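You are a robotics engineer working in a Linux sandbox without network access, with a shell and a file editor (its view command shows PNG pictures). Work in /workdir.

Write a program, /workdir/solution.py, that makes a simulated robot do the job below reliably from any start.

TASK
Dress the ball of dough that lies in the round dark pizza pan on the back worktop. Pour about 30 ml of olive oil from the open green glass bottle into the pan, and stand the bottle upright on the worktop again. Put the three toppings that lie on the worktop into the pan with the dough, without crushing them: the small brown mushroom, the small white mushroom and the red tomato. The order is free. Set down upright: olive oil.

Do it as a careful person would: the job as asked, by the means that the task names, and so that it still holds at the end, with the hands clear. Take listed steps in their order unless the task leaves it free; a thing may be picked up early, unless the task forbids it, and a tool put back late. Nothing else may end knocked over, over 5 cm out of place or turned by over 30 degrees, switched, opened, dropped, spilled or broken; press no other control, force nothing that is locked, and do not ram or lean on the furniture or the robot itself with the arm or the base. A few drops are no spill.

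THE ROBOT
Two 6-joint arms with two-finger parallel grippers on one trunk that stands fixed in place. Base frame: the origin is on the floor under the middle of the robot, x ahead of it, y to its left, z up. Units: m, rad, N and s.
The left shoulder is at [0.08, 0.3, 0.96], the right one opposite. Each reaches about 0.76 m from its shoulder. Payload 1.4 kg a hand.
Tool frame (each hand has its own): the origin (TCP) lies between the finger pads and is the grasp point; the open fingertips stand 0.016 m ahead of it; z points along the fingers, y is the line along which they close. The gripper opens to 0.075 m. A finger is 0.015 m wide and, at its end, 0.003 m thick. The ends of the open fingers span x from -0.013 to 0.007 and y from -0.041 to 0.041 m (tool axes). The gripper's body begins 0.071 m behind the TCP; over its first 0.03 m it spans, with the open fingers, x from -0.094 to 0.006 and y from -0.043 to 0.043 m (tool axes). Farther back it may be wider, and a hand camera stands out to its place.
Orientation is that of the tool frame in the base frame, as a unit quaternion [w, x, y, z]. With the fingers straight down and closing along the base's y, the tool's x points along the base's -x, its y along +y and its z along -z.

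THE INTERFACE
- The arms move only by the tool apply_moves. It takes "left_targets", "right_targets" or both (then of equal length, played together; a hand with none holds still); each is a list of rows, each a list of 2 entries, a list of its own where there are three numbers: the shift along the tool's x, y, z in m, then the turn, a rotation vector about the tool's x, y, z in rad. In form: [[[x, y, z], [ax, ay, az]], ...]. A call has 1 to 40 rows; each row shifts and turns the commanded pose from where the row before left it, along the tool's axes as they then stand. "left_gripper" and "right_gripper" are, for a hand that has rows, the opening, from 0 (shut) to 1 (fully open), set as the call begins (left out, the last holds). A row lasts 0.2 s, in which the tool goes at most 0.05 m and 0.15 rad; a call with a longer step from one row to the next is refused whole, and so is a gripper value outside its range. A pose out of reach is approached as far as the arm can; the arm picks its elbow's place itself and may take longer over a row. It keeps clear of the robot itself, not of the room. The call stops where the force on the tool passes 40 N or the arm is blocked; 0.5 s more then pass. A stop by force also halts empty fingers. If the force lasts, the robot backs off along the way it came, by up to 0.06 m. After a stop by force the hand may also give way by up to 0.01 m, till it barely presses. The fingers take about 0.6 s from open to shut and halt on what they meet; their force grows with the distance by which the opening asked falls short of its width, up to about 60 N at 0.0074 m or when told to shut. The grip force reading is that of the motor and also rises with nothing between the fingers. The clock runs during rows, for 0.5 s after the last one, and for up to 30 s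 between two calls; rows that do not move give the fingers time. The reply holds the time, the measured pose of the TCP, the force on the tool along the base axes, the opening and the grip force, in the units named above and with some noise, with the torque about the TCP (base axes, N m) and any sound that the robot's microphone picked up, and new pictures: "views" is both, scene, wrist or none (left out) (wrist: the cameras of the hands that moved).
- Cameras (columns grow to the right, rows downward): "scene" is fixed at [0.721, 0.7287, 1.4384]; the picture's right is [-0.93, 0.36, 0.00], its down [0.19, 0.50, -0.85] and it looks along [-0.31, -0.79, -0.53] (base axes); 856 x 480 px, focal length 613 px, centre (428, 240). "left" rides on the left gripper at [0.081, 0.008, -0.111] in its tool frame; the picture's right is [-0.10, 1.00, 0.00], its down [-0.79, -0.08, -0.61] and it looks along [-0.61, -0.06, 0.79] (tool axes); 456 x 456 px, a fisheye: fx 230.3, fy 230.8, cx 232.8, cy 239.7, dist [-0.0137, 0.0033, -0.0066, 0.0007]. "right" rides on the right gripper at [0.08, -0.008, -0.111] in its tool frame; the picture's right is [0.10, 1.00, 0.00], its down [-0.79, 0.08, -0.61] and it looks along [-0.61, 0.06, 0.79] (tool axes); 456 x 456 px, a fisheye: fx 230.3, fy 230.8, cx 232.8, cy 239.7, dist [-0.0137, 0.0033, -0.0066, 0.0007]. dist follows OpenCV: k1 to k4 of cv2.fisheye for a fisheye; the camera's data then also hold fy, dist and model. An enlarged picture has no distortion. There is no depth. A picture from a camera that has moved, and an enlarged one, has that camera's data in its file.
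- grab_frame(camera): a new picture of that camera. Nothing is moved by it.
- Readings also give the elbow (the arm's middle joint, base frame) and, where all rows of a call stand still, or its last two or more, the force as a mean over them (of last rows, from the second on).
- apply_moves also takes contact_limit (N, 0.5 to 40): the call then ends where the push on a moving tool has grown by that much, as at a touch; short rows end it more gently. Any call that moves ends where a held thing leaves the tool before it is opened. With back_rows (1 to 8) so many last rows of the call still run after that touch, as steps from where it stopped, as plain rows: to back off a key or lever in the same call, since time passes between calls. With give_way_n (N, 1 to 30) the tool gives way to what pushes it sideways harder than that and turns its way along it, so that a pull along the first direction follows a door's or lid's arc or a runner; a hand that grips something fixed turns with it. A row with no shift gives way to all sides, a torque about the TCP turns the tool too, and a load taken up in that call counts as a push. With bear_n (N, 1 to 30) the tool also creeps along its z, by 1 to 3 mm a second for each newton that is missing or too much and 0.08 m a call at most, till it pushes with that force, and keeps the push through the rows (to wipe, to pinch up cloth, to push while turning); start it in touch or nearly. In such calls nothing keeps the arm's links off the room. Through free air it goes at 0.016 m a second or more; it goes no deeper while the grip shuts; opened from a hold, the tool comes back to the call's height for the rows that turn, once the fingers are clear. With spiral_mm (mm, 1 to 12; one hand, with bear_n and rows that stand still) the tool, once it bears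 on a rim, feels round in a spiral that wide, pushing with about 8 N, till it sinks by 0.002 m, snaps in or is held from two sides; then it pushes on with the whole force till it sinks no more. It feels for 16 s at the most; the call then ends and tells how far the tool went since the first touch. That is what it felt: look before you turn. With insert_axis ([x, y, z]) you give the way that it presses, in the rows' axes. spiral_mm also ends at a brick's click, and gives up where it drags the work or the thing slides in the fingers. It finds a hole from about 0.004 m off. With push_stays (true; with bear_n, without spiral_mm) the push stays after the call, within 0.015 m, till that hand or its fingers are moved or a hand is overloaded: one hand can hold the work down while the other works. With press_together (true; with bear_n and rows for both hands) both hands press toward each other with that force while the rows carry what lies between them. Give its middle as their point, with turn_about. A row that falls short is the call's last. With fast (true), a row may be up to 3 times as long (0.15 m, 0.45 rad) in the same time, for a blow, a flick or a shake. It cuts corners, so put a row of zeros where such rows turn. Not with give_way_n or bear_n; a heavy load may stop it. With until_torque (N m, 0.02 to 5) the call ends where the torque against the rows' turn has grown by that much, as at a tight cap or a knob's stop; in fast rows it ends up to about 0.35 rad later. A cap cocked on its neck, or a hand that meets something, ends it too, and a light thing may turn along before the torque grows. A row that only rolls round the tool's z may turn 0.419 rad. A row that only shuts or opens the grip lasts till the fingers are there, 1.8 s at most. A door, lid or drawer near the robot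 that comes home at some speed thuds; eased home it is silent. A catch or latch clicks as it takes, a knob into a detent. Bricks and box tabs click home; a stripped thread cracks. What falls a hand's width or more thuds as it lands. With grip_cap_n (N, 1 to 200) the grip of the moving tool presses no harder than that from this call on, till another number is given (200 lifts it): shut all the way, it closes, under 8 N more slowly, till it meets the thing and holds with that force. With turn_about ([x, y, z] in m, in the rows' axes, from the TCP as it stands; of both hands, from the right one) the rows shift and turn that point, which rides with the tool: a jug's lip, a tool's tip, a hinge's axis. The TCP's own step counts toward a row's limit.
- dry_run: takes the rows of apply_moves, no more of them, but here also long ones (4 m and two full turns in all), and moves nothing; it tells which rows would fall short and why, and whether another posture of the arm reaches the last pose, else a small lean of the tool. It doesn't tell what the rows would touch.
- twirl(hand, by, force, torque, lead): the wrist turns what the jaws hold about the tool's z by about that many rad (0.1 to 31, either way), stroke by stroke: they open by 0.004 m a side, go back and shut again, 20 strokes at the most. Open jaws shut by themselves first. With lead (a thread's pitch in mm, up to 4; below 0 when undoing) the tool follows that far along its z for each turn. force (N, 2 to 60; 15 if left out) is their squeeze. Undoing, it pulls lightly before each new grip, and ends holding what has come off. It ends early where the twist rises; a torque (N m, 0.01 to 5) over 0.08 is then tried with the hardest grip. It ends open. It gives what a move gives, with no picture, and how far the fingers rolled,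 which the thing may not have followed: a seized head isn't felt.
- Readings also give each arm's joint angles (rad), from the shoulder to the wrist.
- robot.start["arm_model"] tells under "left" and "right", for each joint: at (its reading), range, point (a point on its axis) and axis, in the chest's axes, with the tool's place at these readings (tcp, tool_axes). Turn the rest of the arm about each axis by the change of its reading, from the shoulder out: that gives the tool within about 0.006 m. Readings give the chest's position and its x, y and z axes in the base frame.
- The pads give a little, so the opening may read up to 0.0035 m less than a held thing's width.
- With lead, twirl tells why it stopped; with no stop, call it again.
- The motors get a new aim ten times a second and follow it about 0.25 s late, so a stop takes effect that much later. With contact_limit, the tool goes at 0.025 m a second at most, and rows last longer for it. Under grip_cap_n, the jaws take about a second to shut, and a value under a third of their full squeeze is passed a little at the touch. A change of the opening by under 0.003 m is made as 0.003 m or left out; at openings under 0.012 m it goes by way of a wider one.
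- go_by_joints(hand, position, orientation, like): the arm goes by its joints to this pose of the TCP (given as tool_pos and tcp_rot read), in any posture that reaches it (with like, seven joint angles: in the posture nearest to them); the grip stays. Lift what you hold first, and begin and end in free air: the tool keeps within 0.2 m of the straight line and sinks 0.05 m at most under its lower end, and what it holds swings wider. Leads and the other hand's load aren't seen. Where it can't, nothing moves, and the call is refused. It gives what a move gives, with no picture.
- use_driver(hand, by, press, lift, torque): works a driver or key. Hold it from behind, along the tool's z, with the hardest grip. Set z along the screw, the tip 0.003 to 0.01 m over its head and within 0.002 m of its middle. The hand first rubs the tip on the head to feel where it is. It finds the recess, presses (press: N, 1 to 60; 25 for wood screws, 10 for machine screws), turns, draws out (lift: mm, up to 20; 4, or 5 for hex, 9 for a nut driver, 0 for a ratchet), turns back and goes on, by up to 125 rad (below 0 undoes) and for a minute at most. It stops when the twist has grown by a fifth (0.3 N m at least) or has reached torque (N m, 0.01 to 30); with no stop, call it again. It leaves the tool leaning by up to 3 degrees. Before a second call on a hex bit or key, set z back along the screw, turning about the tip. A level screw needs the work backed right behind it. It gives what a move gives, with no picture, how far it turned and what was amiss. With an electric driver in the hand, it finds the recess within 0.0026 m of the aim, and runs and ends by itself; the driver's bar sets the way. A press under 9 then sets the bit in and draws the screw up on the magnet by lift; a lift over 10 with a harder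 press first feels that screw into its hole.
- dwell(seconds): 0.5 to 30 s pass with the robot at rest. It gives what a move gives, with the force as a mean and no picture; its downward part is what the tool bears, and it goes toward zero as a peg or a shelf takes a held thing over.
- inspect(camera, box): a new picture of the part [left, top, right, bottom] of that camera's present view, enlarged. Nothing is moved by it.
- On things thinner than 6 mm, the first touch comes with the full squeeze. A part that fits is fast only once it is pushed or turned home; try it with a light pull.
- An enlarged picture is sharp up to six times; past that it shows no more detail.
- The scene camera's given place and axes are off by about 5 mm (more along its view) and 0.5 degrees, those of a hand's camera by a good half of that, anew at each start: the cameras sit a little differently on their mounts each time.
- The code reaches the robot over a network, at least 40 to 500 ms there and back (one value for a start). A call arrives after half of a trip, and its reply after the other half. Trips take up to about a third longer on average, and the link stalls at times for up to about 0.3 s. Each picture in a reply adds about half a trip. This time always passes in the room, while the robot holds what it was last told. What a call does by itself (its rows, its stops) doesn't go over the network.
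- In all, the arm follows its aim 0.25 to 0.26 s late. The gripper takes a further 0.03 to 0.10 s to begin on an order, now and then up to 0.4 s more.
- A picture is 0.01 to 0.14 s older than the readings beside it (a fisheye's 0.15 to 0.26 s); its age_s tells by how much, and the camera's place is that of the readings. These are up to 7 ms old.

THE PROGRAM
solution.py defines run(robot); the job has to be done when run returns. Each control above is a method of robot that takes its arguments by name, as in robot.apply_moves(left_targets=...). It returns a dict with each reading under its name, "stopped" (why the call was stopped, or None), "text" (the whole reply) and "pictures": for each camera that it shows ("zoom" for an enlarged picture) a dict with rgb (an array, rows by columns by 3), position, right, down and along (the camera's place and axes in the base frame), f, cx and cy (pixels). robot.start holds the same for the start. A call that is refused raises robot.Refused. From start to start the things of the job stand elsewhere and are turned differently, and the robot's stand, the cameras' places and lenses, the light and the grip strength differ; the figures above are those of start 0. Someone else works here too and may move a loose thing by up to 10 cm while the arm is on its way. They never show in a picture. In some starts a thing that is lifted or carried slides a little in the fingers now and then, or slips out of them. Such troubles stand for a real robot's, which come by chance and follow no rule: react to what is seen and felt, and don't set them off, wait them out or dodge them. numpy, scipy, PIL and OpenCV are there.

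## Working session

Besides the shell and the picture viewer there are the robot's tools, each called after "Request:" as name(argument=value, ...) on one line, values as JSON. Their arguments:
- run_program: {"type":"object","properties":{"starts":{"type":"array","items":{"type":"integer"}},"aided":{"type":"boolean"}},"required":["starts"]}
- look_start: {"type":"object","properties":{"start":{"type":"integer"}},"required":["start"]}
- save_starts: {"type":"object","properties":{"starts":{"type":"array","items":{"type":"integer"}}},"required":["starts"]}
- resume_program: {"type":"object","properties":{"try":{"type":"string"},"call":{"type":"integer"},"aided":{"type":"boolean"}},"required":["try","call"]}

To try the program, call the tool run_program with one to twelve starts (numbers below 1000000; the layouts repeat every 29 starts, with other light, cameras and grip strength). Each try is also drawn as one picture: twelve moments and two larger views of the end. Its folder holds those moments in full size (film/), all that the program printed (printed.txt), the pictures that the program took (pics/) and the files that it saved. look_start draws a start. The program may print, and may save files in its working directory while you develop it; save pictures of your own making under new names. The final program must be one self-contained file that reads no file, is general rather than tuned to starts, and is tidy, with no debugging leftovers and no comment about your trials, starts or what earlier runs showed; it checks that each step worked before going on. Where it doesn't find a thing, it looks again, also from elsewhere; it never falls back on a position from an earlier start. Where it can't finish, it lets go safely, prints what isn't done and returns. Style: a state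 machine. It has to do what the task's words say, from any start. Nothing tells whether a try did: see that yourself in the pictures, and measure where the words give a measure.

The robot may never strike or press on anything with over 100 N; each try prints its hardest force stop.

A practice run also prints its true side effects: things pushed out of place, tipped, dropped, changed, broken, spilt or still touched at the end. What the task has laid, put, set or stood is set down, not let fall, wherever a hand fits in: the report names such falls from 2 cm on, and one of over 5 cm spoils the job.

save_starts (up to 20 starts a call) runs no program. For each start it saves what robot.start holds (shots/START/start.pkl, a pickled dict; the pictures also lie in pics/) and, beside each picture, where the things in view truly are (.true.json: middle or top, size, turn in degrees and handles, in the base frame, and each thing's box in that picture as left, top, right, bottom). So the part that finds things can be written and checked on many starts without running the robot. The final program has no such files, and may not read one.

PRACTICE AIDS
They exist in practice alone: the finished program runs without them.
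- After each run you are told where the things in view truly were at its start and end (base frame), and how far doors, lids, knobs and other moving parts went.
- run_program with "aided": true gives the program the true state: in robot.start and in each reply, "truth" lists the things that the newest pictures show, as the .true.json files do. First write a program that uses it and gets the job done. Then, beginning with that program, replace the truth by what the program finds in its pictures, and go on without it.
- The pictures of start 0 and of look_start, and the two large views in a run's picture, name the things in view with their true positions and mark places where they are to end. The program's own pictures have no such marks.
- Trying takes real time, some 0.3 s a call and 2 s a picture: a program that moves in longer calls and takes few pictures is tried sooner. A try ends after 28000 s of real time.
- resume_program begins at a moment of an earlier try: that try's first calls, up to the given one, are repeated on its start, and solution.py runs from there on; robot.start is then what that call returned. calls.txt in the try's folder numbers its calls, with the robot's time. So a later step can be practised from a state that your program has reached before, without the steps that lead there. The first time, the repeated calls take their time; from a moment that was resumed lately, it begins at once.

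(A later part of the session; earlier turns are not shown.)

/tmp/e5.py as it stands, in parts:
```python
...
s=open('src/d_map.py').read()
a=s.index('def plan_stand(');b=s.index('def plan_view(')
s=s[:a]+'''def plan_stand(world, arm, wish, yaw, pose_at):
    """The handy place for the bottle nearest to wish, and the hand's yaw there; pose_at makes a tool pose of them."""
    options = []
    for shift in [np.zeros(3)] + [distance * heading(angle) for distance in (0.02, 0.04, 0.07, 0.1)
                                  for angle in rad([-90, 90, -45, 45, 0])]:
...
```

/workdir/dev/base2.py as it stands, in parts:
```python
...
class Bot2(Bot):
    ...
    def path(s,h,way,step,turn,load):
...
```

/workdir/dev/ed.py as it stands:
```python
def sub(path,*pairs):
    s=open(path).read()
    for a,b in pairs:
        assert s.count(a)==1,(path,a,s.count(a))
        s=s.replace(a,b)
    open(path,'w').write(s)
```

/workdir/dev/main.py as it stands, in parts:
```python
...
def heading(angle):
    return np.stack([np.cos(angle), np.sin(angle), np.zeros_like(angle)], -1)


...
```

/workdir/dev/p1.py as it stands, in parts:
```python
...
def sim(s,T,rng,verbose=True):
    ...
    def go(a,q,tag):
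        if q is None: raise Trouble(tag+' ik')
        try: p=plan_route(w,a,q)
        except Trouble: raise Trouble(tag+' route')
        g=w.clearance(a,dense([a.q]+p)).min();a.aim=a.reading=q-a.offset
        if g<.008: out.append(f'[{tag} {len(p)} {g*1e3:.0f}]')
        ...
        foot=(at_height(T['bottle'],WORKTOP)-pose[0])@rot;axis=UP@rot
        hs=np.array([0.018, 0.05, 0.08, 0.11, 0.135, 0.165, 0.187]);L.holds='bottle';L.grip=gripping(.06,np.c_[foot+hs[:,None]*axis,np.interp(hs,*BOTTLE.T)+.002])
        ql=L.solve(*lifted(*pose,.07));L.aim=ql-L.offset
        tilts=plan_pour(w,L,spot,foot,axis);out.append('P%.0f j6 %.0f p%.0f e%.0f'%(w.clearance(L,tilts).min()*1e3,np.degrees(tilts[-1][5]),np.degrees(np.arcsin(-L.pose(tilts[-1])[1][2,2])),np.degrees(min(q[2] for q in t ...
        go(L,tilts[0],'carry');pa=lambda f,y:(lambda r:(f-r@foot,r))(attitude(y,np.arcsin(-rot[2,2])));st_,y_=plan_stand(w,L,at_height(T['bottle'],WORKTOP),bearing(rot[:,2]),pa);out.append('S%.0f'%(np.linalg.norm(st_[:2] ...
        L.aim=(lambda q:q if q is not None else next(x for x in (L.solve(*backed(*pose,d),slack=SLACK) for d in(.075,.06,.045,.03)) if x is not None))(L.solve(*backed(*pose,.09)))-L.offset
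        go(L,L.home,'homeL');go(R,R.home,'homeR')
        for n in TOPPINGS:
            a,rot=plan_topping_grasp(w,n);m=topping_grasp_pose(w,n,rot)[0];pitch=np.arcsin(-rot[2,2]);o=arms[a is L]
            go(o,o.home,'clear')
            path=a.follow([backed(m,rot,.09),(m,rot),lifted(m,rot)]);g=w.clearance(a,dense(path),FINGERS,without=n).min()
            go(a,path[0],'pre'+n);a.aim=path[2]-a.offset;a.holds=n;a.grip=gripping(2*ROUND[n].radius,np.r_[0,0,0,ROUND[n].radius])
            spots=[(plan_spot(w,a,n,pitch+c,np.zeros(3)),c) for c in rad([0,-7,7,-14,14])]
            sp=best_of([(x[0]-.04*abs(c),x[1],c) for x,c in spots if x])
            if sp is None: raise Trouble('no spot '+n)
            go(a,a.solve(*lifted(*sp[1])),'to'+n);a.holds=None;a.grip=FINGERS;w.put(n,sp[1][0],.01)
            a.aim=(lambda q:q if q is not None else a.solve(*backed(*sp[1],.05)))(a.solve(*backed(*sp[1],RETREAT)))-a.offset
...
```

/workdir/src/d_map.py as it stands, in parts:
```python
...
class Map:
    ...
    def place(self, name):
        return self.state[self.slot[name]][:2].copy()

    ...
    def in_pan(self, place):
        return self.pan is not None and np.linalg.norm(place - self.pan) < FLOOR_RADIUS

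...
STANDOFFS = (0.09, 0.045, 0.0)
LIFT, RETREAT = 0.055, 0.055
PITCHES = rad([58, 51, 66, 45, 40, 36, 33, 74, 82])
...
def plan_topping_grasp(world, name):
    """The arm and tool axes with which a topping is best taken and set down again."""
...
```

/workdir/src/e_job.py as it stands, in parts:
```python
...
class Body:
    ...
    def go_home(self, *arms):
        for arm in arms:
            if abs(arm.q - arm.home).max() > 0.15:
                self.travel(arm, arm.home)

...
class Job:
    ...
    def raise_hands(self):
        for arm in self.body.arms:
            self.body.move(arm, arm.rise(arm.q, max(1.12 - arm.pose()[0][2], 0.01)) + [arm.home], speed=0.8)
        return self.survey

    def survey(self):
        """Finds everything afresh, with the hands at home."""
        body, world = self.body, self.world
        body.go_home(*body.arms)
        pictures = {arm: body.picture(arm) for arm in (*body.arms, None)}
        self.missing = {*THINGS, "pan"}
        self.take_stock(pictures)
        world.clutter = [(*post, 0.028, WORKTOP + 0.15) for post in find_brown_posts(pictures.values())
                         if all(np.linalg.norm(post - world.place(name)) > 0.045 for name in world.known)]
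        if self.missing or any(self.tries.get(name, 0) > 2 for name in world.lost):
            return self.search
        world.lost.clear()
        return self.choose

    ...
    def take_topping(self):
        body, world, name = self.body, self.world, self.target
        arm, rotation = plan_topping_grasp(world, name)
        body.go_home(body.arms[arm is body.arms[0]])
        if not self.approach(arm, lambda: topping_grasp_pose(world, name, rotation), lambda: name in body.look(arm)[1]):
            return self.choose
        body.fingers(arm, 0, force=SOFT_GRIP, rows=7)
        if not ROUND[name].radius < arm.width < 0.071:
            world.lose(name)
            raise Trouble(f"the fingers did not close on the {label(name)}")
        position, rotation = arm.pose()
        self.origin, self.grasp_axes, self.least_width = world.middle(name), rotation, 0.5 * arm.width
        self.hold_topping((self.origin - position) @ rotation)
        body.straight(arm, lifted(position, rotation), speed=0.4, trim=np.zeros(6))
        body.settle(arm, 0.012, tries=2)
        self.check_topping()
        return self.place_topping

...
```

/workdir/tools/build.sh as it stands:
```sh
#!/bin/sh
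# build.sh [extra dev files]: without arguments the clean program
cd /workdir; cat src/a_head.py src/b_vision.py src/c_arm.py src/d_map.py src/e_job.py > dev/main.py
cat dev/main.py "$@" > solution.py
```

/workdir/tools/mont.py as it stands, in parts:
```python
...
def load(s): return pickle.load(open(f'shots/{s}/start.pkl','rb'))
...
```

```bash
cd /workdir && sed -i 's/LIFT, RETREAT = 0.055, 0.055/LIFT, RETREAT = 0.055, 0.05/' src/d_map.py && tools/build.sh dev/hook.py && python dev/p1.py 0 2 3 6 8 13 17 20 21 | cut -c1-220 | sed 's/W53[^|]*|//'
cat > dev/x7.py <<'EOF'
def DEV(rec,job):
    """bottle stood 10 cm aside, to see whether that is reported"""
    sb=job.stand_bottle;done=[]
    def stand_bottle():
        if not done: job.stand=job.stand+np.array([0.03,-0.09,0]);done.append(1)
        return sb()
    job.stand_bottle=stand_bottle
EOF
tools/build.sh dev/hook.py dev/x7.py
```

```text
0  wR p51+0 sw0 g42 e125 @-120 s17 | tR p51+0 sw0 g39 e71 @180 s18 | bL p45+0 sw0 g35 e129 @120 s17
2  wR p51+0 sw0 g42 e120 @-120 s17 | tR p51+0 sw0 g39 e83 @180 s18 | bL p45+0 sw0 g35 e123 @120 s17
3  wR p58+0 sw0 g41 e112 @-120 s17 | tR p58+0 sw0 g38 e68 @180 s18 | bL p51+0 sw0 g28 e119 @120 s18
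6  wR p58+0 sw-0 g41 e111 @-135 s17 | tR p58+0 sw-0 g38 e73 @165 s16 | bL p40+0 sw0 g22 e140 @105 s17
8  wR p51+0 sw0 g42 e120 @-120 s17 | tR p51+0 sw0 g39 e55 @180 s18 | bL p45+0 sw0 g35 e117 @120 s17
13  wR p58+0 sw0 g41 e91 @-135 s17 | tR p51+0 sw0 g39 e57 @165 s15 | bL p51+0 sw0 g42 e130 @105 s17
17  wR p58+0 sw0 g41 e127 @-120 s17 | tR p58+0 sw0 g38 e78 @180 s18 | bL p51+0 sw0 g42 e140 @120 s18
20  wR p58+0 sw-0 g41 e124 @-135 s17 | tR p51+0 sw0 g39 e64 @165 s15 | bL p51+0 sw0 g42 e121 @105 s17
21  wR p58+0 sw0 g41 e132 @-120 s17 | tR p58+0 sw0 g38 e73 @180 s18 | bL p45+7 sw-60 g29 e112 @120 s13
4.197032451629639
```

Request:
run_program(starts=[4], aided=true)

```text
start 4: the program ran to its end; ended at 361 s after 238 calls; force stops 0; side effects: none; picture: runs/026_start4/film.png
truly, at the start (base frame, m): olive oil bottle middle [0.494, 0.416, 0.919], turned 118.0 degrees; pizza pan middle [0.57, 0.05, 0.831], turned -90.0 degrees; back counter worktop top [0.648, -0.255, 0.82], turned -90.0 degrees; mushroom middle [0.423, 0.292, 0.842], turned -155.0 degrees; mushroom middle [0.489, -0.274, 0.842], turned -33.0 degrees; tomato middle [0.598, -0.274, 0.846], turned 73.0 degrees; mixer bowl middle [0.58, 0.667, 0.936], turned -90.0 degrees; stand mixer beater middle [0.58, 0.685, 0.951], turned to 0.0 degrees (shut 0.0, open 180.0); lid middle [0.6, 0.45, 0.828], turned -90.0 degrees; top left back counter drawer middle [0.588, 0.534, 0.709], slid to 0.0 (shut 0.0, open 0.455); dough ball middle [0.57, 0.05, 0.844]; stand mixer middle [0.65, 0.685, 0.932], turned -90.0 degrees; second left back counter drawer middle [0.588, 0.534, 0.581], slid to 0.0 (shut 0.0, open 0.455); middle back counter cupboard door middle [0.397, -0.353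, 0.47], turned to 0.0 degrees (shut 0.0, open 94.0); stand mixer head middle [0.661, 0.685, 1.106], turned to -0.0 degrees (shut 0.0, open 50.0); pepper mill middle [0.673, 0.291, 0.871], turned -90.0 degrees
truly, at the end (base frame, m): olive oil bottle middle [0.526, 0.342, 0.919], turned 109.0 degrees; pizza pan middle [0.57, 0.05, 0.831], turned -90.0 degrees; back counter worktop top [0.648, -0.255, 0.82], turned -90.0 degrees; mushroom middle [0.525, 0.131, 0.846], turned -176.0 degrees; mushroom middle [0.52, -0.046, 0.846], turned -4.0 degrees; tomato middle [0.474, 0.038, 0.85], turned 88.0 degrees; pepper mill head middle [0.673, 0.291, 0.943], turned to 0.0 degrees (shut 0.0, open 360.0)
truly, parts that move: stand mixer beater turns from 0 (shut) to 180 (open) degrees: 0 at the start, 0 to 0 on the way, 0 at the end; top left back counter drawer slides from 0 (shut) to 455 (open) mm: 0 at the start, 0 to 0 on the way, 0 at the end; second left back counter drawer slides from 0 (shut) to 455 (open) mm: 0 at the start, 0 to 0 on the way, 0 at the end; middle back counter cupboard door turns from 0 (shut) to 94 (open) degrees: 0 at the start, 0 to 0 on the way, 0 at the end; stand mixer head turns from 0 (shut) to 50 (open) degrees: -0 at the start, -0 to -0 on the way, -0 at the end; pepper mill head turns from 0 (shut) to 360 (open) degrees: 0 at the start, 0 to 0 on the way, 0 at the end; stand mixer speed dial turns from 0 (shut) to 120 (open) degrees: 0 at the start, 0 to 0 on the way, 0 at the end; left back counter cupboard door turns from 0 (shut) to 94 (open) degrees: 0 at the start, 0 to 0 on the way, 0 at the end
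Done, with about 28 ml of oil.
```

```bash
cd /workdir && cat > /tmp/e7.py <<'EOF'
import sys;sys.path.insert(0,'dev')
from ed import sub
sub('src/e_job.py',
('''        arm, rotation = plan_topping_grasp(world, name)
        body.go_home(body.arms[arm is body.arms[0]])
''','''        body.go_home(*body.arms)
        arm, rotation = plan_topping_grasp(world, name)
'''),
('''            return self.survey
        body.go_home(*body.arms)
        return self.choose
''','''            return self.survey
        return self.choose
'''))
sub('dev/p1.py',("            a,rot=plan_topping_grasp(w,n);","            for a in arms: go(a,a.home,'home')\n            a,rot=plan_topping_grasp(w,n);"))
EOF
python /tmp/e7.py && tools/build.sh dev/hook.py && python dev/p1.py | cut -c1-220 | sed 's/W53[^|]*|//' 
cat > dev/mv.py <<'EOF'
import pickle,glob,sys,numpy as np
for f in sorted(glob.glob('runs/*/log.pkl')):
    if len(sys.argv)>1 and not any(a in f for a in sys.argv[1:]): continue
    try: L=pickle.load(open(f,'rb'))
    except Exception: continue
    last={};tool={}
    for i,e in enumerate(L):
        r=e[2]
        if not isinstance(r,dict): continue
        for h in('left','right'):
            if h+'_tool_pos' in r: tool[h]=np.array(r[h+'_tool_pos'])
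        for k in last: last[k][2]=min(last[k][2],*(np.linalg.norm(t-last[k][0]) for t in tool.values()))
        for t in r.get('truth',[]) or []:
            n=t['name']
            if 'centre' not in t: continue
            c=np.array(t['centre'])
            if n=='mushroom': n+='+' if c[1]>0.1 else '-' if c[1]<-.1 else 'x'
            if n in last and n!='mushroomx' and np.linalg.norm(c-last[n][0])>.008 and last[n][2]>.05: print(f,n,last[n][1],'->',i,last[n][0],c,'nearest tool %.2f'%last[n][2])
            last[n]=[c,i,min(np.linalg.norm(t-c) for t in tool.values())]
EOF
python dev/mv.py | cut -c1-200 | head -40
```

```text
0  wR p51+0 sw0 g42 e125 @-120 s17 | tR p51+0 sw0 g39 e71 @180 s18 | bL p51+0 sw0 g33 e123 @120 s18
1  wR p58+0 sw0 g41 e97 @-120 s17 | tR p51+0 sw-0 g39 e56 @180 s18 | bL p58+0 sw0 g41 e136 @120 s18
2  wR p51+0 sw0 g42 e120 @-120 s17 | tR p51+0 sw0 g39 e83 @180 s18 | bL p51+0 sw0 g42 e116 @120 s18
3  wR p58+0 sw0 g41 e112 @-120 s17 | tR p58+0 sw0 g38 e68 @180 s18 | bL p58+0 sw30 g33 e106 @120 s18
4  wR p58+0 sw-0 g41 e111 @-120 s17 | tR p58+0 sw0 g38 e75 @180 s16 | bL p58+0 sw0 g32 e129 @120 s18
5  wR p58+0 sw0 g41 e119 @-135 s17 | tR p40+0 sw-0 g19 e31 @165 s16 | bL p51+0 sw0 g42 e109 @105 s17
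6  wR p58+0 sw-0 g41 e111 @-135 s17 | tR p58+0 sw-0 g38 e73 @165 s16 | bL p51+0 sw0 g27 e129 @105 s17
7  wR p58+0 sw-0 g41 e138 @-120 s17 | tR p58+0 sw0 g38 e100 @180 s18 | bL p58+0 sw0 g36 e118 @120 s18
8  wR p51+0 sw0 g42 e120 @-120 s17 | tR p51+0 sw0 g39 e55 @180 s18 | bL p51+0 sw0 g42 e110 @120 s18
9  wR p58+0 sw0 g41 e124 @-120 s17 | tR p58+0 sw-0 g38 e96 @180 s18 | bL p58+0 sw-0 g41 e132 @120 s18
10  wR p58+0 sw0 g41 e144 @-120 s17 | tR p51+0 sw0 g39 e71 @180 s16 | bL p58+0 sw0 g41 e134 @120 s18
11  wR p51+0 sw0 g42 e97 @-120 s17 | tR p40+0 sw0 g19 e40 @180 s18 | bL p51+0 sw-0 g42 e122 @120 s18
12  wR p58+0 sw0 g41 e103 @-120 s17 | tR p58+0 sw0 g38 e56 @180 s18 | bL p58+0 sw30 g23 e67 @120 s18
13  wR p58+0 sw0 g41 e91 @-135 s17 | tR p51+0 sw0 g39 e57 @165 s15 | bL p58+0 sw0 g41 e123 @105 s17
14  wR p58+0 sw-0 g41 e135 @-120 s17 | tR p51+0 sw-0 g39 e65 @180 s16 | bL p58+0 sw0 g41 e115 @120 s18
15  wR p58+0 sw0 g41 e125 @-120 s17 | tR p51+0 sw0 g39 e65 @180 s16 | bL p82+0 sw30 g30 e104 @120 s16
16  wR p58+0 sw0 g41 e130 @-120 s17 | tR p58+0 sw0 g38 e92 @180 s16 | bL p58+0 sw15 g27 e131 @120 s18
17  wR p58+0 sw0 g41 e127 @-120 s17 | tR p58+0 sw0 g38 e78 @180 s18 | bL p58+0 sw0 g41 e133 @120 s18
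18  wR p58+0 sw-0 g41 e122 @-120 s17 | tR p58+0 sw0 g38 e73 @180 s18 | bL p58+0 sw0 g32 e105 @120 s18
19  wR p58+0 sw-0 g41 e128 @-120 s17 | tR p58+0 sw0 g38 e63 @180 s18 | bL p58+0 sw-0 g41 e132 @120 s18
20  wR p58+0 sw-0 g41 e124 @-135 s17 | tR p51+0 sw0 g39 e64 @165 s15 | bL p58+0 sw0 g34 e112 @105 s17
21  wR p58+0 sw0 g41 e132 @-120 s17 | tR p58+0 sw0 g38 e73 @180 s18 | bL p45+7 sw-60 g29 e112 @120 s13
22  wR p58+0 sw0 g41 e135 @-120 s17 | tR p58+0 sw0 g38 e85 @180 s16 | bL p51+0 sw60 g32 e118 @120 s18
23  wR p58+0 sw-0 g41 e124 @-120 s17 | tR p58+0 sw0 g38 e82 @180 s16 | bL p58+0 sw0 g38 e132 @120 s18
24  wR p58+0 sw0 g41 e129 @-120 s17 | tR p58+0 sw0 g28 e58 @180 s18 | bL p58+0 sw0 g41 e124 @120 s18
25  wR p58+0 sw0 g41 e112 @-120 s17 | tR p33+7 sw0 g4 e39 @180 s13 | bL p51+0 sw60 g26 e92 @120 s18
26  wR p58+0 sw0 g41 e147 @-120 s17 | tR p58+0 sw0 g38 e107 @180 s18 | bL p74+0 sw15 g21 e85 @120 s18
27  wR p58+0 sw0 g41 e120 @-120 s17 | tR p45+0 sw0 g32 e65 @180 s17 | bL p45+0 sw-60 g28 e106 @120 s18
28  wR p58+0 sw0 g41 e133 @-120 s17 | tR p58+0 sw0 g38 e65 @180 s16 | bL p58+0 sw0 g41 e137 @120 s18
2.939765453338623
runs/004_start0/log.pkl lid 5 -> 5 [0.7   0.4   0.828] [0.857 0.39  0.949] nearest tool 0.26
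runs/004_start0/log.pkl lid 5 -> 6 [0.857 0.39  0.949] [0.7   0.4   0.828] nearest tool 0.38
runs/004_start0/log.pkl lid 6 -> 6 [0.7   0.4   0.828] [0.857 0.39  0.949] nearest tool 0.26
runs/004_start0/log.pkl lid 6 -> 7 [0.857 0.39  0.949] [0.7   0.4   0.828] nearest tool 0.37
runs/004_start0/log.pkl lid 7 -> 7 [0.7   0.4   0.828] [0.857 0.39  0.949] nearest tool 0.26
runs/004_start0/log.pkl lid 7 -> 8 [0.857 0.39  0.949] [0.7   0.4   0.828] nearest tool 0.37
runs/004_start0/log.pkl lid 8 -> 8 [0.7   0.4   0.828] [0.857 0.39  0.949] nearest tool 0.26
runs/004_start0/log.pkl lid 8 -> 9 [0.857 0.39  0.949] [0.7   0.4   0.828] nearest tool 0.37
runs/004_start0/log.pkl lid 9 -> 9 [0.7   0.4   0.828] [0.857 0.39  0.949] nearest tool 0.26
runs/004_start0/log.pkl lid 9 -> 10 [0.857 0.39  0.949] [0.7   0.4   0.828] nearest tool 0.37
runs/004_start0/log.pkl lid 10 -> 10 [0.7   0.4   0.828] [0.857 0.39  0.949] nearest tool 0.25
runs/004_start0/log.pkl lid 10 -> 11 [0.857 0.39  0.949] [0.7   0.4   0.828] nearest tool 0.37
runs/004_start0/log.pkl lid 11 -> 11 [0.7   0.4   0.828] [0.857 0.39  0.949] nearest tool 0.25
runs/004_start0/log.pkl lid 11 -> 12 [0.857 0.39  0.949] [0.7   0.4   0.828] nearest tool 0.37
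runs/004_start0/log.pkl lid 12 -> 12 [0.7   0.4   0.828] [0.857 0.39  0.949] nearest tool 0.26
runs/004_start0/log.pkl lid 12 -> 13 [0.857 0.39  0.949] [0.7   0.4   0.828] nearest tool 0.37
runs/004_start0/log.pkl lid 13 -> 13 [0.7   0.4   0.828] [0.857 0.39  0.949] nearest tool 0.26
runs/004_start0/log.pkl lid 13 -> 14 [0.857 0.39  0.949] [0.7   0.4   0.828] nearest tool 0.37
runs/004_start0/log.pkl lid 14 -> 14 [0.7   0.4   0.828] [0.857 0.39  0.949] nearest tool 0.26
runs/005_start0/log.pkl lid 2 -> 2 [0.7   0.4   0.828] [0.857 0.39  0.949] nearest tool 0.26
runs/005_start0/log.pkl lid 2 -> 3 [0.857 0.39  0.949] [0.7   0.4   0.828] nearest tool 0.28
runs/005_start0/log.pkl lid 3 -> 3 [0.7   0.4   0.828] [0.857 0.39  0.949] nearest tool 0.16
runs/005_start0/log.pkl lid 3 -> 4 [0.857 0.39  0.949] [0.7   0.4   0.828] nearest tool 0.28
runs/005_start0/log.pkl lid 4 -> 4 [0.7   0.4   0.828] [0.857 0.39  0.949] nearest tool 0.16
runs/005_start0/log.pkl lid 4 -> 5 [0.857 0.39  0.949] [0.7   0.4   0.828] nearest tool 0.28
runs/005_start0/log.pkl lid 5 -> 5 [0.7   0.4   0.828] [0.857 0.39  0.949] nearest tool 0.22
runs/005_start0/log.pkl olive oil bottle 5 -> 6 [0.567 0.324 0.919] [0.626 0.19  0.88 ] nearest tool 0.09
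runs/005_start0/log.pkl lid 5 -> 6 [0.857 0.39  0.949] [0.7   0.4   0.828] nearest tool 0.28
runs/005_start0/log.pkl lid 6 -> 6 [0.7   0.4   0.828] [0.857 0.39  0.949] nearest tool 0.32
runs/005_start0/log.pkl olive oil bottle 6 -> 7 [0.626 0.19  0.88 ] [0.632 0.194 0.872] nearest tool 0.09
runs/005_start0/log.pkl lid 6 -> 7 [0.857 0.39  0.949] [0.7   0.4   0.828] nearest tool 0.38
runs/005_start0/log.pkl lid 7 -> 7 [0.7   0.4   0.828] [0.857 0.39  0.949] nearest tool 0.32
runs/005_start0/log.pkl lid 7 -> 8 [0.857 0.39  0.949] [0.7   0.4   0.828] nearest tool 0.38
runs/005_start0/log.pkl lid 8 -> 8 [0.7   0.4   0.828] [0.857 0.39  0.949] nearest tool 0.32
runs/005_start0/log.pkl lid 8 -> 9 [0.857 0.39  0.949] [0.7   0.4   0.828] nearest tool 0.38
runs/005_start0/log.pkl lid 9 -> 9 [0.7   0.4   0.828] [0.857 0.39  0.949] nearest tool 0.32
runs/005_start0/log.pkl lid 9 -> 10 [0.857 0.39  0.949] [0.7   0.4   0.828] nearest tool 0.38
runs/005_start0/log.pkl lid 10 -> 10 [0.7   0.4   0.828] [0.857 0.39  0.949] nearest tool 0.32
runs/005_start0/log.pkl lid 10 -> 11 [0.857 0.39  0.949] [0.7   0.4   0.828] nearest tool 0.38
runs/005_start0/log.pkl lid 11 -> 11 [0.7   0.4   0.828] [0.857 0.39  0.949] nearest tool 0.32Traceback (most recent call last):
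  File "/workdir/dev/mv.py", line 18, in <module>
    if n in last and n!='mushroomx' and np.linalg.norm(c-last[n][0])>.008 and last[n][2]>.05: print(f,n,last[n][1],'->',i,last[n][0],c,'nearest tool %.2f'%last[n][2])
                                                                                              ~~~~~^^^^^^^^^^^^^^^^^^^^^^^^^^^^^^^^^^^^^^^^^^^^^^^^^^^^^^^^^^^^^^^^^^^
BrokenPipeError: [Errno 32] Broken pipe
```

```bash
cd /workdir && python dev/mv.py | grep -v " lid " | cut -c1-200 | head -40
```

```text
runs/005_start0/log.pkl olive oil bottle 5 -> 6 [0.567 0.324 0.919] [0.626 0.19  0.88 ] nearest tool 0.09
runs/005_start0/log.pkl olive oil bottle 6 -> 7 [0.626 0.19  0.88 ] [0.632 0.194 0.872] nearest tool 0.09
runs/005_start0/log.pkl olive oil bottle 42 -> 43 [0.675 0.178 0.87 ] [0.681 0.172 0.871] nearest tool 0.09
runs/005_start0/log.pkl olive oil bottle 54 -> 55 [0.693 0.159 0.875] [0.654 0.279 0.851] nearest tool 0.09
runs/012_start26/log.pkl olive oil bottle 195 -> 196 [0.399 0.238 0.919] [0.393 0.232 0.919] nearest tool 0.09
runs/017_start13/log.pkl mushroom- 28 -> 29 [ 0.272 -0.385  0.023] [ 0.104 -0.551  0.021] nearest tool 1.07
runs/017_start24/log.pkl mushroom+ 162 -> 163 [0.299 0.341 0.719] [0.428 0.774 0.023] nearest tool 0.39
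runs/024_start23/log.pkl salt shaker 9 -> 9 [ 0.643 -0.115  1.614] [ 0.645 -0.177  1.614] nearest tool 0.44
runs/024_start23/log.pkl salt shaker 9 -> 10 [ 0.645 -0.177  1.614] [ 0.643 -0.115  1.614] nearest tool 0.44
runs/024_start23/log.pkl salt shaker 10 -> 10 [ 0.643 -0.115  1.614] [ 0.645 -0.177  1.614] nearest tool 0.44
runs/024_start23/log.pkl salt shaker 10 -> 11 [ 0.645 -0.177  1.614] [ 0.643 -0.115  1.614] nearest tool 0.44
runs/024_start23/log.pkl salt shaker 11 -> 11 [ 0.643 -0.115  1.614] [ 0.645 -0.177  1.614] nearest tool 0.44
runs/024_start23/log.pkl salt shaker 11 -> 12 [ 0.645 -0.177  1.614] [ 0.643 -0.115  1.614] nearest tool 0.44
runs/024_start23/log.pkl salt shaker 12 -> 12 [ 0.643 -0.115  1.614] [ 0.645 -0.177  1.614] nearest tool 0.44
runs/024_start23/log.pkl salt shaker 12 -> 13 [ 0.645 -0.177  1.614] [ 0.643 -0.115  1.614] nearest tool 0.44
runs/024_start23/log.pkl salt shaker 13 -> 13 [ 0.643 -0.115  1.614] [ 0.645 -0.177  1.614] nearest tool 0.44
runs/024_start23/log.pkl salt shaker 13 -> 14 [ 0.645 -0.177  1.614] [ 0.643 -0.115  1.614] nearest tool 0.44
runs/024_start23/log.pkl salt shaker 14 -> 14 [ 0.643 -0.115  1.614] [ 0.645 -0.177  1.614] nearest tool 0.44
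runs/024_start23/log.pkl salt shaker 14 -> 15 [ 0.645 -0.177  1.614] [ 0.643 -0.115  1.614] nearest tool 0.44
runs/024_start23/log.pkl salt shaker 15 -> 15 [ 0.643 -0.115  1.614] [ 0.645 -0.177  1.614] nearest tool 0.44
runs/024_start23/log.pkl salt shaker 15 -> 16 [ 0.645 -0.177  1.614] [ 0.643 -0.115  1.614] nearest tool 0.44
runs/024_start23/log.pkl salt shaker 16 -> 16 [ 0.643 -0.115  1.614] [ 0.645 -0.177  1.614] nearest tool 0.44
runs/024_start23/log.pkl salt shaker 16 -> 17 [ 0.645 -0.177  1.614] [ 0.643 -0.115  1.614] nearest tool 0.44
runs/024_start23/log.pkl salt shaker 17 -> 17 [ 0.643 -0.115  1.614] [ 0.645 -0.177  1.614] nearest tool 0.44
runs/024_start23/log.pkl salt shaker 17 -> 18 [ 0.645 -0.177  1.614] [ 0.643 -0.115  1.614] nearest tool 0.44
runs/024_start23/log.pkl salt shaker 18 -> 18 [ 0.643 -0.115  1.614] [ 0.645 -0.177  1.614] nearest tool 0.44
runs/024_start23/log.pkl salt shaker 18 -> 19 [ 0.645 -0.177  1.614] [ 0.643 -0.115  1.614] nearest tool 0.44
runs/024_start23/log.pkl salt shaker 19 -> 19 [ 0.643 -0.115  1.614] [ 0.645 -0.177  1.614] nearest tool 0.44
runs/024_start23/log.pkl salt shaker 19 -> 20 [ 0.645 -0.177  1.614] [ 0.643 -0.115  1.614] nearest tool 0.44
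runs/024_start23/log.pkl salt shaker 20 -> 20 [ 0.643 -0.115  1.614] [ 0.645 -0.177  1.614] nearest tool 0.44
runs/024_start23/log.pkl salt shaker 20 -> 21 [ 0.645 -0.177  1.614] [ 0.643 -0.115  1.614] nearest tool 0.44
runs/024_start23/log.pkl salt shaker 21 -> 21 [ 0.643 -0.115  1.614] [ 0.645 -0.177  1.614] nearest tool 0.44
runs/024_start23/log.pkl salt shaker 21 -> 22 [ 0.645 -0.177  1.614] [ 0.643 -0.115  1.614] nearest tool 0.44
runs/024_start23/log.pkl salt shaker 22 -> 22 [ 0.643 -0.115  1.614] [ 0.645 -0.177  1.614] nearest tool 0.44
runs/024_start23/log.pkl salt shaker 22 -> 23 [ 0.645 -0.177  1.614] [ 0.643 -0.115  1.614] nearest tool 0.44
runs/024_start23/log.pkl salt shaker 23 -> 23 [ 0.643 -0.115  1.614] [ 0.645 -0.177  1.614] nearest tool 0.44
runs/024_start23/log.pkl salt shaker 23 -> 24 [ 0.645 -0.177  1.614] [ 0.643 -0.115  1.614] nearest tool 0.44
runs/024_start23/log.pkl salt shaker 24 -> 24 [ 0.643 -0.115  1.614] [ 0.645 -0.177  1.614] nearest tool 0.44
runs/024_start23/log.pkl salt shaker 24 -> 25 [ 0.645 -0.177  1.614] [ 0.643 -0.115  1.614] nearest tool 0.44
runs/024_start23/log.pkl salt shaker 25 -> 25 [ 0.643 -0.115  1.614] [ 0.645 -0.177  1.614] nearest tool 0.44
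```

```bash
cd /workdir && cat > dev/x8.py <<'EOF'
def DEV(rec,job):
    """the map is falsified by 5..10 cm just before the arm sets off, as if the thing had been moved"""
    world=job.world;rng=np.random.default_rng(int(abs(rec.start['left_wrist_force'][0]*1000+rec.start['right_tool_pos'][0]*1e4)));done=set()
    def fake(name,tag):
        if tag in done: return
        done.add(tag)
        for _ in range(200):
            d=rng.uniform(.05,.1)*heading(rng.uniform(0,6.3))[:2];p=world.place(name)+d
            R=.17 if name=='dough' else .034
            others=[(world.place(m),.034) for m in world.lying-{name,'dough'} if name!='dough' or not world.in_pan(world.place(m))]+[(c[:2],.03) for c in world.clutter]+([(world.pan,.165)] if name!='dough' else [])
            if all(np.linalg.norm(p-c)>r+R+.005 for c,r in others) and np.linalg.norm(p-[.08,.3*np.sign(p[1])])<.6: break
        else: return
        print('fake',tag,name,d.round(3));s=world.slot[name];world.state=world.state.copy();world.state[s.start:s.start+2]+=d
    def wrap(n,before):
        fn=getattr(job,n)
        def g(): before();return fn()
        g.__name__=n;setattr(job,n,g)
    wrap('sight_bottle',lambda:fake('bottle','b'))
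    wrap('watch_pan',lambda:fake('dough','p1'))
    wrap('take_topping',lambda:fake(job.target,job.target))
    wrap('place_topping',lambda:job.target=='white' and fake('dough','p2'))
EOF
tools/build.sh dev/hook.py dev/x8.py
```

```text
(no output)
```

Request:
run_program(starts=[1,7,13,22], aided=true)

```text
start 1: the program ran to its end; ended at 553 s after 377 calls; force stops 0; side effects: none; picture: runs/027_start1/film.png
truly, at the start (base frame, m): olive oil bottle middle [0.515, 0.298, 0.919], turned -30.0 degrees; pizza pan middle [0.57, 0.0, 0.831], turned -90.0 degrees; back counter worktop top [0.648, -0.305, 0.82], turned -90.0 degrees; mushroom middle [0.377, 0.205, 0.842], turned -88.0 degrees; mushroom middle [0.537, -0.291, 0.842], turned -98.0 degrees; tomato middle [0.668, -0.317, 0.846], turned -20.0 degrees; lid middle [0.6, 0.4, 0.828], turned -90.0 degrees; dough ball middle [0.57, 0.0, 0.844]; pepper mill middle [0.673, 0.241, 0.871], turned -90.0 degrees; pepper mill head middle [0.673, 0.241, 0.943], turned to 0.0 degrees (shut 0.0, open 360.0); top left back counter drawer middle [0.588, 0.484, 0.709], slid to 0.0 (shut 0.0, open 0.455); middle back counter cupboard door middle [0.397, -0.403, 0.47], turned to 0.0 degrees (shut 0.0, open 94.0); mixer bowl middle [0.58, 0.617, 0.936], turned -90.0 degrees; stand mixer beater middle [0.58, 0.635, 0.951], turned to 0.0 degrees (shut 0.0, open 180.0)
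truly, at the end (base frame, m): olive oil bottle middle [0.518, 0.299, 0.919], turned -31.0 degrees; pizza pan middle [0.569, 0.0, 0.831], turned -90.0 degrees; back counter worktop top [0.648, -0.305, 0.82], turned -90.0 degrees; mushroom middle [0.545, 0.096, 0.845], turned -177.0 degrees; mushroom middle [0.551, -0.087, 0.844], turned -54.0 degrees; tomato middle [0.49, -0.001, 0.85], turned -124.0 degrees; pepper mill head middle [0.673, 0.241, 0.943], turned to 0.0 degrees (shut 0.0, open 360.0); lid middle [0.6, 0.4, 0.828], turned -90.0 degrees
truly, parts that move: pepper mill head turns from 0 (shut) to 360 (open) degrees: 0 at the start, 0 to 0 on the way, 0 at the end; top left back counter drawer slides from 0 (shut) to 455 (open) mm: 0 at the start, 0 to 0 on the way, 0 at the end; middle back counter cupboard door turns from 0 (shut) to 94 (open) degrees: 0 at the start, 0 to 0 on the way, 0 at the end; stand mixer beater turns from 0 (shut) to 180 (open) degrees: 0 at the start, 0 to 0 on the way, 0 at the end; stand mixer head turns from 0 (shut) to 50 (open) degrees: -0 at the start, -0 to -0 on the way, -0 at the end; stand mixer speed dial turns from 0 (shut) to 120 (open) degrees: 0 at the start, 0 to 0 on the way, 0 at the end; left back counter cupboard door turns from 0 (shut) to 94 (open) degrees: 0 at the start, 0 to 0 on the way, 0 at the end; second left back counter drawer slides from 0 (shut) to 455 (open) mm: 0 at the start, 0 to 0 on the way, 0 at the end
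fake p1 dough [-0.013 -0.05 ]
fake b bottle [-0.018  0.048]
fake white white [-0.053 -0.01 ]
fake p2 dough [-0.065 -0.049]
fake tomato tomato [-0.001  0.09 ]
fake brown brown [-0.03   0.046]
take_topping: the brown mushroom is not where it was
Done, with about 30 ml of oil.

start 7: the program ran to its end; ended at 420 s after 264 calls; force stops 0; side effects: none; picture: runs/027_start7/film.png
truly, at the start (base frame, m): olive oil bottle middle [0.575, 0.337, 0.919], turned 5.0 degrees; pizza pan middle [0.57, 0.0, 0.831], turned -90.0 degrees; back counter worktop top [0.648, -0.305, 0.82], turned -90.0 degrees; mushroom middle [0.462, 0.342, 0.842], turned -117.0 degrees; mushroom middle [0.375, -0.236, 0.842], turned -52.0 degrees; tomato middle [0.53, -0.322, 0.846], turned 57.0 degrees; mixer bowl middle [0.58, 0.617, 0.936], turned -90.0 degrees; stand mixer beater middle [0.58, 0.635, 0.951], turned to 0.0 degrees (shut 0.0, open 180.0); lid middle [0.6, 0.4, 0.828], turned -90.0 degrees; top left back counter drawer middle [0.588, 0.484, 0.709], slid to 0.0 (shut 0.0, open 0.455); dough ball middle [0.57, 0.0, 0.844]; stand mixer middle [0.65, 0.635, 0.932], turned -90.0 degrees; second left back counter drawer middle [0.588, 0.484, 0.581], slid to 0.0 (shut 0.0, open 0.455); stand mixer head middle [0.661, 0.635, 1.106], turned to -0.0 degrees (shut 0.0, open 50.0); middle back counter cupboard door middle [0.397, -0.403, 0.47], turned to 0.0 degrees (shut 0.0, open 94.0)
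truly, at the end (base frame, m): olive oil bottle middle [0.575, 0.337, 0.919], turned 5.0 degrees; pizza pan middle [0.57, 0.0, 0.831], turned -90.0 degrees; back counter worktop top [0.648, -0.305, 0.82], turned -90.0 degrees; mushroom middle [0.524, 0.086, 0.846], turned -148.0 degrees; mushroom middle [0.514, -0.089, 0.846], turned -38.0 degrees; tomato middle [0.467, -0.009, 0.85], turned 96.0 degrees; pepper mill head middle [0.673, 0.241, 0.943], turned to 0.0 degrees (shut 0.0, open 360.0); lid middle [0.6, 0.4, 0.828], turned -90.0 degrees
truly, parts that move: stand mixer beater turns from 0 (shut) to 180 (open) degrees: 0 at the start, 0 to 0 on the way, 0 at the end; top left back counter drawer slides from 0 (shut) to 455 (open) mm: 0 at the start, 0 to 0 on the way, 0 at the end; second left back counter drawer slides from 0 (shut) to 455 (open) mm: 0 at the start, 0 to 0 on the way, 0 at the end; stand mixer head turns from 0 (shut) to 50 (open) degrees: -0 at the start, -0 to -0 on the way, -0 at the end; middle back counter cupboard door turns from 0 (shut) to 94 (open) degrees: 0 at the start, 0 to 0 on the way, 0 at the end; pepper mill head turns from 0 (shut) to 360 (open) degrees: 0 at the start, 0 to 0 on the way, 0 at the end; stand mixer speed dial turns from 0 (shut) to 120 (open) degrees: 0 at the start, 0 to 0 on the way, 0 at the end; left back counter cupboard door turns from 0 (shut) to 94 (open) degrees: 0 at the start, 0 to 0 on the way, 0 at the end
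fake p1 dough [-0.062  0.062]
fake b bottle [-0.011  0.073]
fake white white [-0.01  -0.092]
fake p2 dough [-0.019 -0.066]
fake tomato tomato [-0.012 -0.098]
fake brown brown [-0.063  0.003]
Done, with about 31 ml of oil.

start 13: the program ran to its end; ended at 412 s after 287 calls; force stops 0; side effects: none; picture: runs/027_start13/film.png
truly, at the start (base frame, m): olive oil bottle middle [0.598, 0.311, 0.919], turned 152.0 degrees; pizza pan middle [0.62, 0.05, 0.831], turned -90.0 degrees; back counter worktop top [0.698, -0.255, 0.82], turned -90.0 degrees; mushroom middle [0.444, 0.354, 0.842], turned 137.0 degrees; mushroom middle [0.551, -0.231, 0.842], turned 172.0 degrees; tomato middle [0.667, -0.294, 0.846], turned 135.0 degrees; lid middle [0.65, 0.45, 0.828], turned -90.0 degrees; pepper mill middle [0.723, 0.291, 0.871], turned -90.0 degrees; pepper mill head middle [0.723, 0.291, 0.943], turned to 0.0 degrees (shut 0.0, open 360.0); dough ball middle [0.62, 0.05, 0.844]; top left back counter drawer middle [0.638, 0.534, 0.709], slid to 0.0 (shut 0.0, open 0.455); middle back counter cupboard door middle [0.447, -0.353, 0.47], turned to 0.0 degrees (shut 0.0, open 94.0); caper jar middle [0.807, 0.44, 0.886], turned -140.0 degrees; lid middle [0.807, 0.44, 0.949], turned -140.0 degrees
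truly, at the end (base frame, m): olive oil bottle middle [0.603, 0.312, 0.919], turned 150.0 degrees; pizza pan middle [0.618, 0.05, 0.831], turned -90.0 degrees; back counter worktop top [0.698, -0.255, 0.82], turned -90.0 degrees; mushroom middle [0.716, 0.105, 0.844], turned 110.0 degrees; mushroom middle [0.536, 0.008, 0.845], turned 84.0 degrees; tomato middle [0.615, -0.069, 0.85], turned 179.0 degrees
truly, parts that move: pepper mill head turns from 0 (shut) to 360 (open) degrees: 0 at the start, 0 to 0 on the way, 0 at the end; top left back counter drawer slides from 0 (shut) to 455 (open) mm: 0 at the start, 0 to 0 on the way, 0 at the end; middle back counter cupboard door turns from 0 (shut) to 94 (open) degrees: 0 at the start, 0 to 0 on the way, 0 at the end; stand mixer beater turns from 0 (shut) to 180 (open) degrees: 0 at the start, 0 to 0 on the way, 0 at the end; stand mixer speed dial turns from 0 (shut) to 120 (open) degrees: 0 at the start, 0 to 0 on the way, 0 at the end; stand mixer head turns from 0 (shut) to 50 (open) degrees: -0 at the start, -0 to -0 on the way, -0 at the end; left back counter cupboard door turns from 0 (shut) to 94 (open) degrees: 0 at the start, 0 to 0 on the way, 0 at the end; second left back counter drawer slides from 0 (shut) to 455 (open) mm: 0 at the start, 0 to 0 on the way, 0 at the end
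fake p1 dough [-0.077  0.02 ]
fake b bottle [0.016 0.074]
fake white white [ 0.053 -0.006]
fake p2 dough [-0.094  0.022]
fake tomato tomato [-0.031 -0.049]
fake brown brown [-0.06 -0.07]
Done, with about 28 ml of oil.

start 22: the program ran to its end; ended at 392 s after 283 calls; force stops 0; side effects: none; picture: runs/027_start22/film.png
truly, at the start (base frame, m): olive oil bottle middle [0.462, 0.342, 0.919], turned 73.0 degrees; pizza pan middle [0.52, 0.0, 0.831], turned -90.0 degrees; back counter worktop top [0.598, -0.305, 0.82], turned -90.0 degrees; mushroom middle [0.421, 0.248, 0.842], turned 73.0 degrees; mushroom middle [0.395, -0.296, 0.842], turned 7.0 degrees; tomato middle [0.575, -0.302, 0.846], turned 128.0 degrees; mixer bowl middle [0.53, 0.617, 0.936], turned -90.0 degrees; stand mixer beater middle [0.53, 0.635, 0.951], turned to 0.0 degrees (shut 0.0, open 180.0); lid middle [0.55, 0.4, 0.828], turned -90.0 degrees; top left back counter drawer middle [0.538, 0.484, 0.709], slid to 0.0 (shut 0.0, open 0.455); stand mixer middle [0.6, 0.635, 0.932], turned -90.0 degrees; dough ball middle [0.52, 0.0, 0.844]; second left back counter drawer middle [0.538, 0.484, 0.581], slid to 0.0 (shut 0.0, open 0.455); stand mixer head middle [0.611, 0.635, 1.106], turned to -0.0 degrees (shut 0.0, open 50.0); caper jar middle [0.707, 0.39, 0.886], turned -140.0 degrees; lid middle [0.707, 0.39, 0.949], turned -140.0 degrees
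truly, at the end (base frame, m): olive oil bottle middle [0.463, 0.34, 0.919], turned 73.0 degrees; pizza pan middle [0.515, -0.007, 0.831], turned -91.0 degrees; back counter worktop top [0.598, -0.305, 0.82], turned -90.0 degrees; mushroom middle [0.465, 0.086, 0.846], turned -8.0 degrees; mushroom middle [0.467, -0.076, 0.845], turned -101.0 degrees; tomato middle [0.408, -0.003, 0.85], turned 147.0 degrees; pepper mill head middle [0.623, 0.241, 0.943], turned to 0.0 degrees (shut 0.0, open 360.0); lid middle [0.55, 0.4, 0.828], turned -90.0 degrees; pepper mill middle [0.623, 0.241, 0.871], turned -90.0 degrees
truly, parts that move: stand mixer beater turns from 0 (shut) to 180 (open) degrees: 0 at the start, 0 to 0 on the way, 0 at the end; top left back counter drawer slides from 0 (shut) to 455 (open) mm: 0 at the start, 0 to 0 on the way, 0 at the end; second left back counter drawer slides from 0 (shut) to 455 (open) mm: 0 at the start, 0 to 0 on the way, 0 at the end; stand mixer head turns from 0 (shut) to 50 (open) degrees: -0 at the start, -0 to -0 on the way, -0 at the end; pepper mill head turns from 0 (shut) to 360 (open) degrees: 0 at the start, 0 to 0 on the way, 0 at the end; middle back counter cupboard door turns from 0 (shut) to 94 (open) degrees: 0 at the start, 0 to 0 on the way, 0 at the end; stand mixer speed dial turns from 0 (shut) to 120 (open) degrees: 0 at the start, 0 to 0 on the way, 0 at the end; left back counter cupboard door turns from 0 (shut) to 94 (open) degrees: 0 at the start, 0 to 0 on the way, 0 at the end
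fake p1 dough [-0.06   0.001]
fake b bottle [0.032 0.073]
fake white white [-0.094 -0.03 ]
take_topping: the right hand fell short
fake p2 dough [-0.028 -0.049]
fake tomato tomato [-0.04  -0.037]
fake brown brown [-0.077 -0.051]
Done, with about 30 ml of oil.
```

```bash
cd /workdir && cat dev/mp.py dev/calls.py | head -60; python dev/mp.py 027_start1 | cut -c1-170 | head -90
```

```text
import sys,pickle,numpy as np
np.set_printoptions(precision=0,suppress=True,linewidth=250)
L=pickle.load(open(f'runs/{sys.argv[1]}/log.pkl','rb'));prev=None
for i,(n,kw,r,note) in enumerate(L[1:-1],1):
    if n=='grab_frame':
        x=L[i+1][3]['x'][12:].reshape(5,3)*1e3
        T=[(np.array(t['centre'])*1e3,t.get('tilt')) for t in r.get('truth',[]) if t['name'] in('mushroom','tomato','olive oil bottle')]
        if prev is None or abs(x-prev).max()>12 or len(sys.argv)>2: print(i,note['state'][:7],note['target'],kw['camera'][0],'tom',x[1],'wh',x[2],'br',x[3],'bot',x[4][:2],'| true',*[f'{c}{t}' for c,t in T])
        prev=x
import sys,pickle,numpy as np
np.set_printoptions(precision=3,suppress=True,linewidth=200)
L=pickle.load(open(f'runs/{sys.argv[1]}/log.pkl','rb'));lo,hi=int(sys.argv[2]),int(sys.argv[3]);h=sys.argv[4] if len(sys.argv)>4 else 'left'
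for i,(n,kw,r,note) in enumerate(L):
    if not lo<=i<=hi or i==0: continue
    k={a:(len(b) if a.endswith('targets') else b) for a,b in kw.items()}
    s=f"{i} {note['state'][:8]} {n} {k}"
    if h+'_width' in r: s+=f" t{r['time_s']:.1f} p{np.array(r[h+'_tool_pos'])} w{r[h+'_width']*1e3:.1f} g{r[h+'_gripper_force']} F{np.array(r[h+'_wrist_force'])}"
    if r.get('stopped'): s+=' STOP '+r['stopped'][:60]
    T=[t for t in r.get('truth',[]) if t['name'] in sys.argv[5:]]
    for t in T: s+=f" | {np.array(t['centre'])} tilt {t.get('tilt')}"
    print(s)
4 survey None l tom [0. 0. 0.] wh [0. 0. 0.] br [0. 0. 0.] bot [0. 0.] | true [515. 298. 919.]0 [377. 205. 842.]0 [ 537. -291.  842.]0 [ 668. -317.  846.]0
7 survey None s tom [ 666. -322.    0.] wh [ 536. -294.    0.] br [379. 202.   0.] bot [521. 293.] | true [515. 298. 919.]0 [377. 205. 842.]0 [ 537. -291.  842.]0 [ 668. 
11 sight_b bottle l tom [ 669. -321.    0.] wh [ 537. -294.    0.] br [379. 201.   0.] bot [519. 297.] | true [515. 298. 919.]0 [377. 205. 842.]0 [ 537. -291.  842.]0 [ 6
139 release bottle l tom [ 672. -320.    0.] wh [ 486. -303.    0.] br [375. 202.   0.] bot [516. 298.] | true [518. 299. 919.]0 [377. 205. 842.]0 [ 537. -291.  842.]0 [ 
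144 take_to white r tom [ 671. -320.    0.] wh [ 537. -293.    0.] br [375. 202.   0.] bot [516. 298.] | true [518. 299. 919.]0 [377. 205. 842.]0 [ 537. -291.  842.]0 [ 6
164 take_to white r tom [ 672. -319.    0.] wh [ 537. -293.    0.] br [375. 203.   0.] bot [516. 298.] | true [518. 299. 919.]0 [377. 205. 842.]0 [ 527. -290.  888.]1 [ 6
180 place_t white r tom [ 673. -228.    0.] wh [ 442. -145.    0.] br [375. 203.   0.] bot [516. 299.] | true [518. 299. 919.]0 [377. 205. 842.]0 [ 445. -142.  840.]51 [ 
184 take_to tomato r tom [ 669. -320.    0.] wh [ 442. -145.    0.] br [375. 203.   0.] bot [516. 299.] | true [518. 299. 919.]0 [377. 205. 842.]0 [ 445. -142.  840.]51 [
227 place_t tomato r tom [486.  -2.   0.] wh [ 442. -146.    0.] br [345. 249.   0.] bot [516. 299.] | true [518. 299. 919.]0 [377. 205. 842.]0 [ 445. -142.  840.]51 [491
231 take_to brown l tom [485.  -2.   0.] wh [ 442. -146.    0.] br [367. 205.   0.] bot [516. 298.] | true [518. 299. 919.]0 [377. 205. 842.]0 [ 445. -142.  840.]51 [491.
268 place_t brown l tom [483.  -3.   0.] wh [ 442. -146.    0.] br [406. -55.   0.] bot [515. 299.] | true [518. 299. 919.]0 [395. -69. 841.]54 [ 445. -142.  840.]51 [490
274 survey brown s tom [487.  -3.   0.] wh [ 442. -146.    0.] br [391. -73.   0.] bot [514. 299.] | true [518. 299. 919.]0 [395. -69. 841.]54 [ 445. -142.  840.]51 [490.
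310 place_t white r tom [488.  -2.   0.] wh [544. -96.   0.] br [392. -73.   0.] bot [514. 299.] | true [518. 299. 919.]0 [395. -69. 841.]54 [551. -87. 844.]51 [490.  -1.
371 place_t brown l tom [489.  -3.   0.] wh [546. -91.   0.] br [540.  98.  -4.] bot [517. 298.] | true [518. 299. 919.]0 [545.  96. 845.]54 [551. -87. 844.]51 [490.  -1.
```

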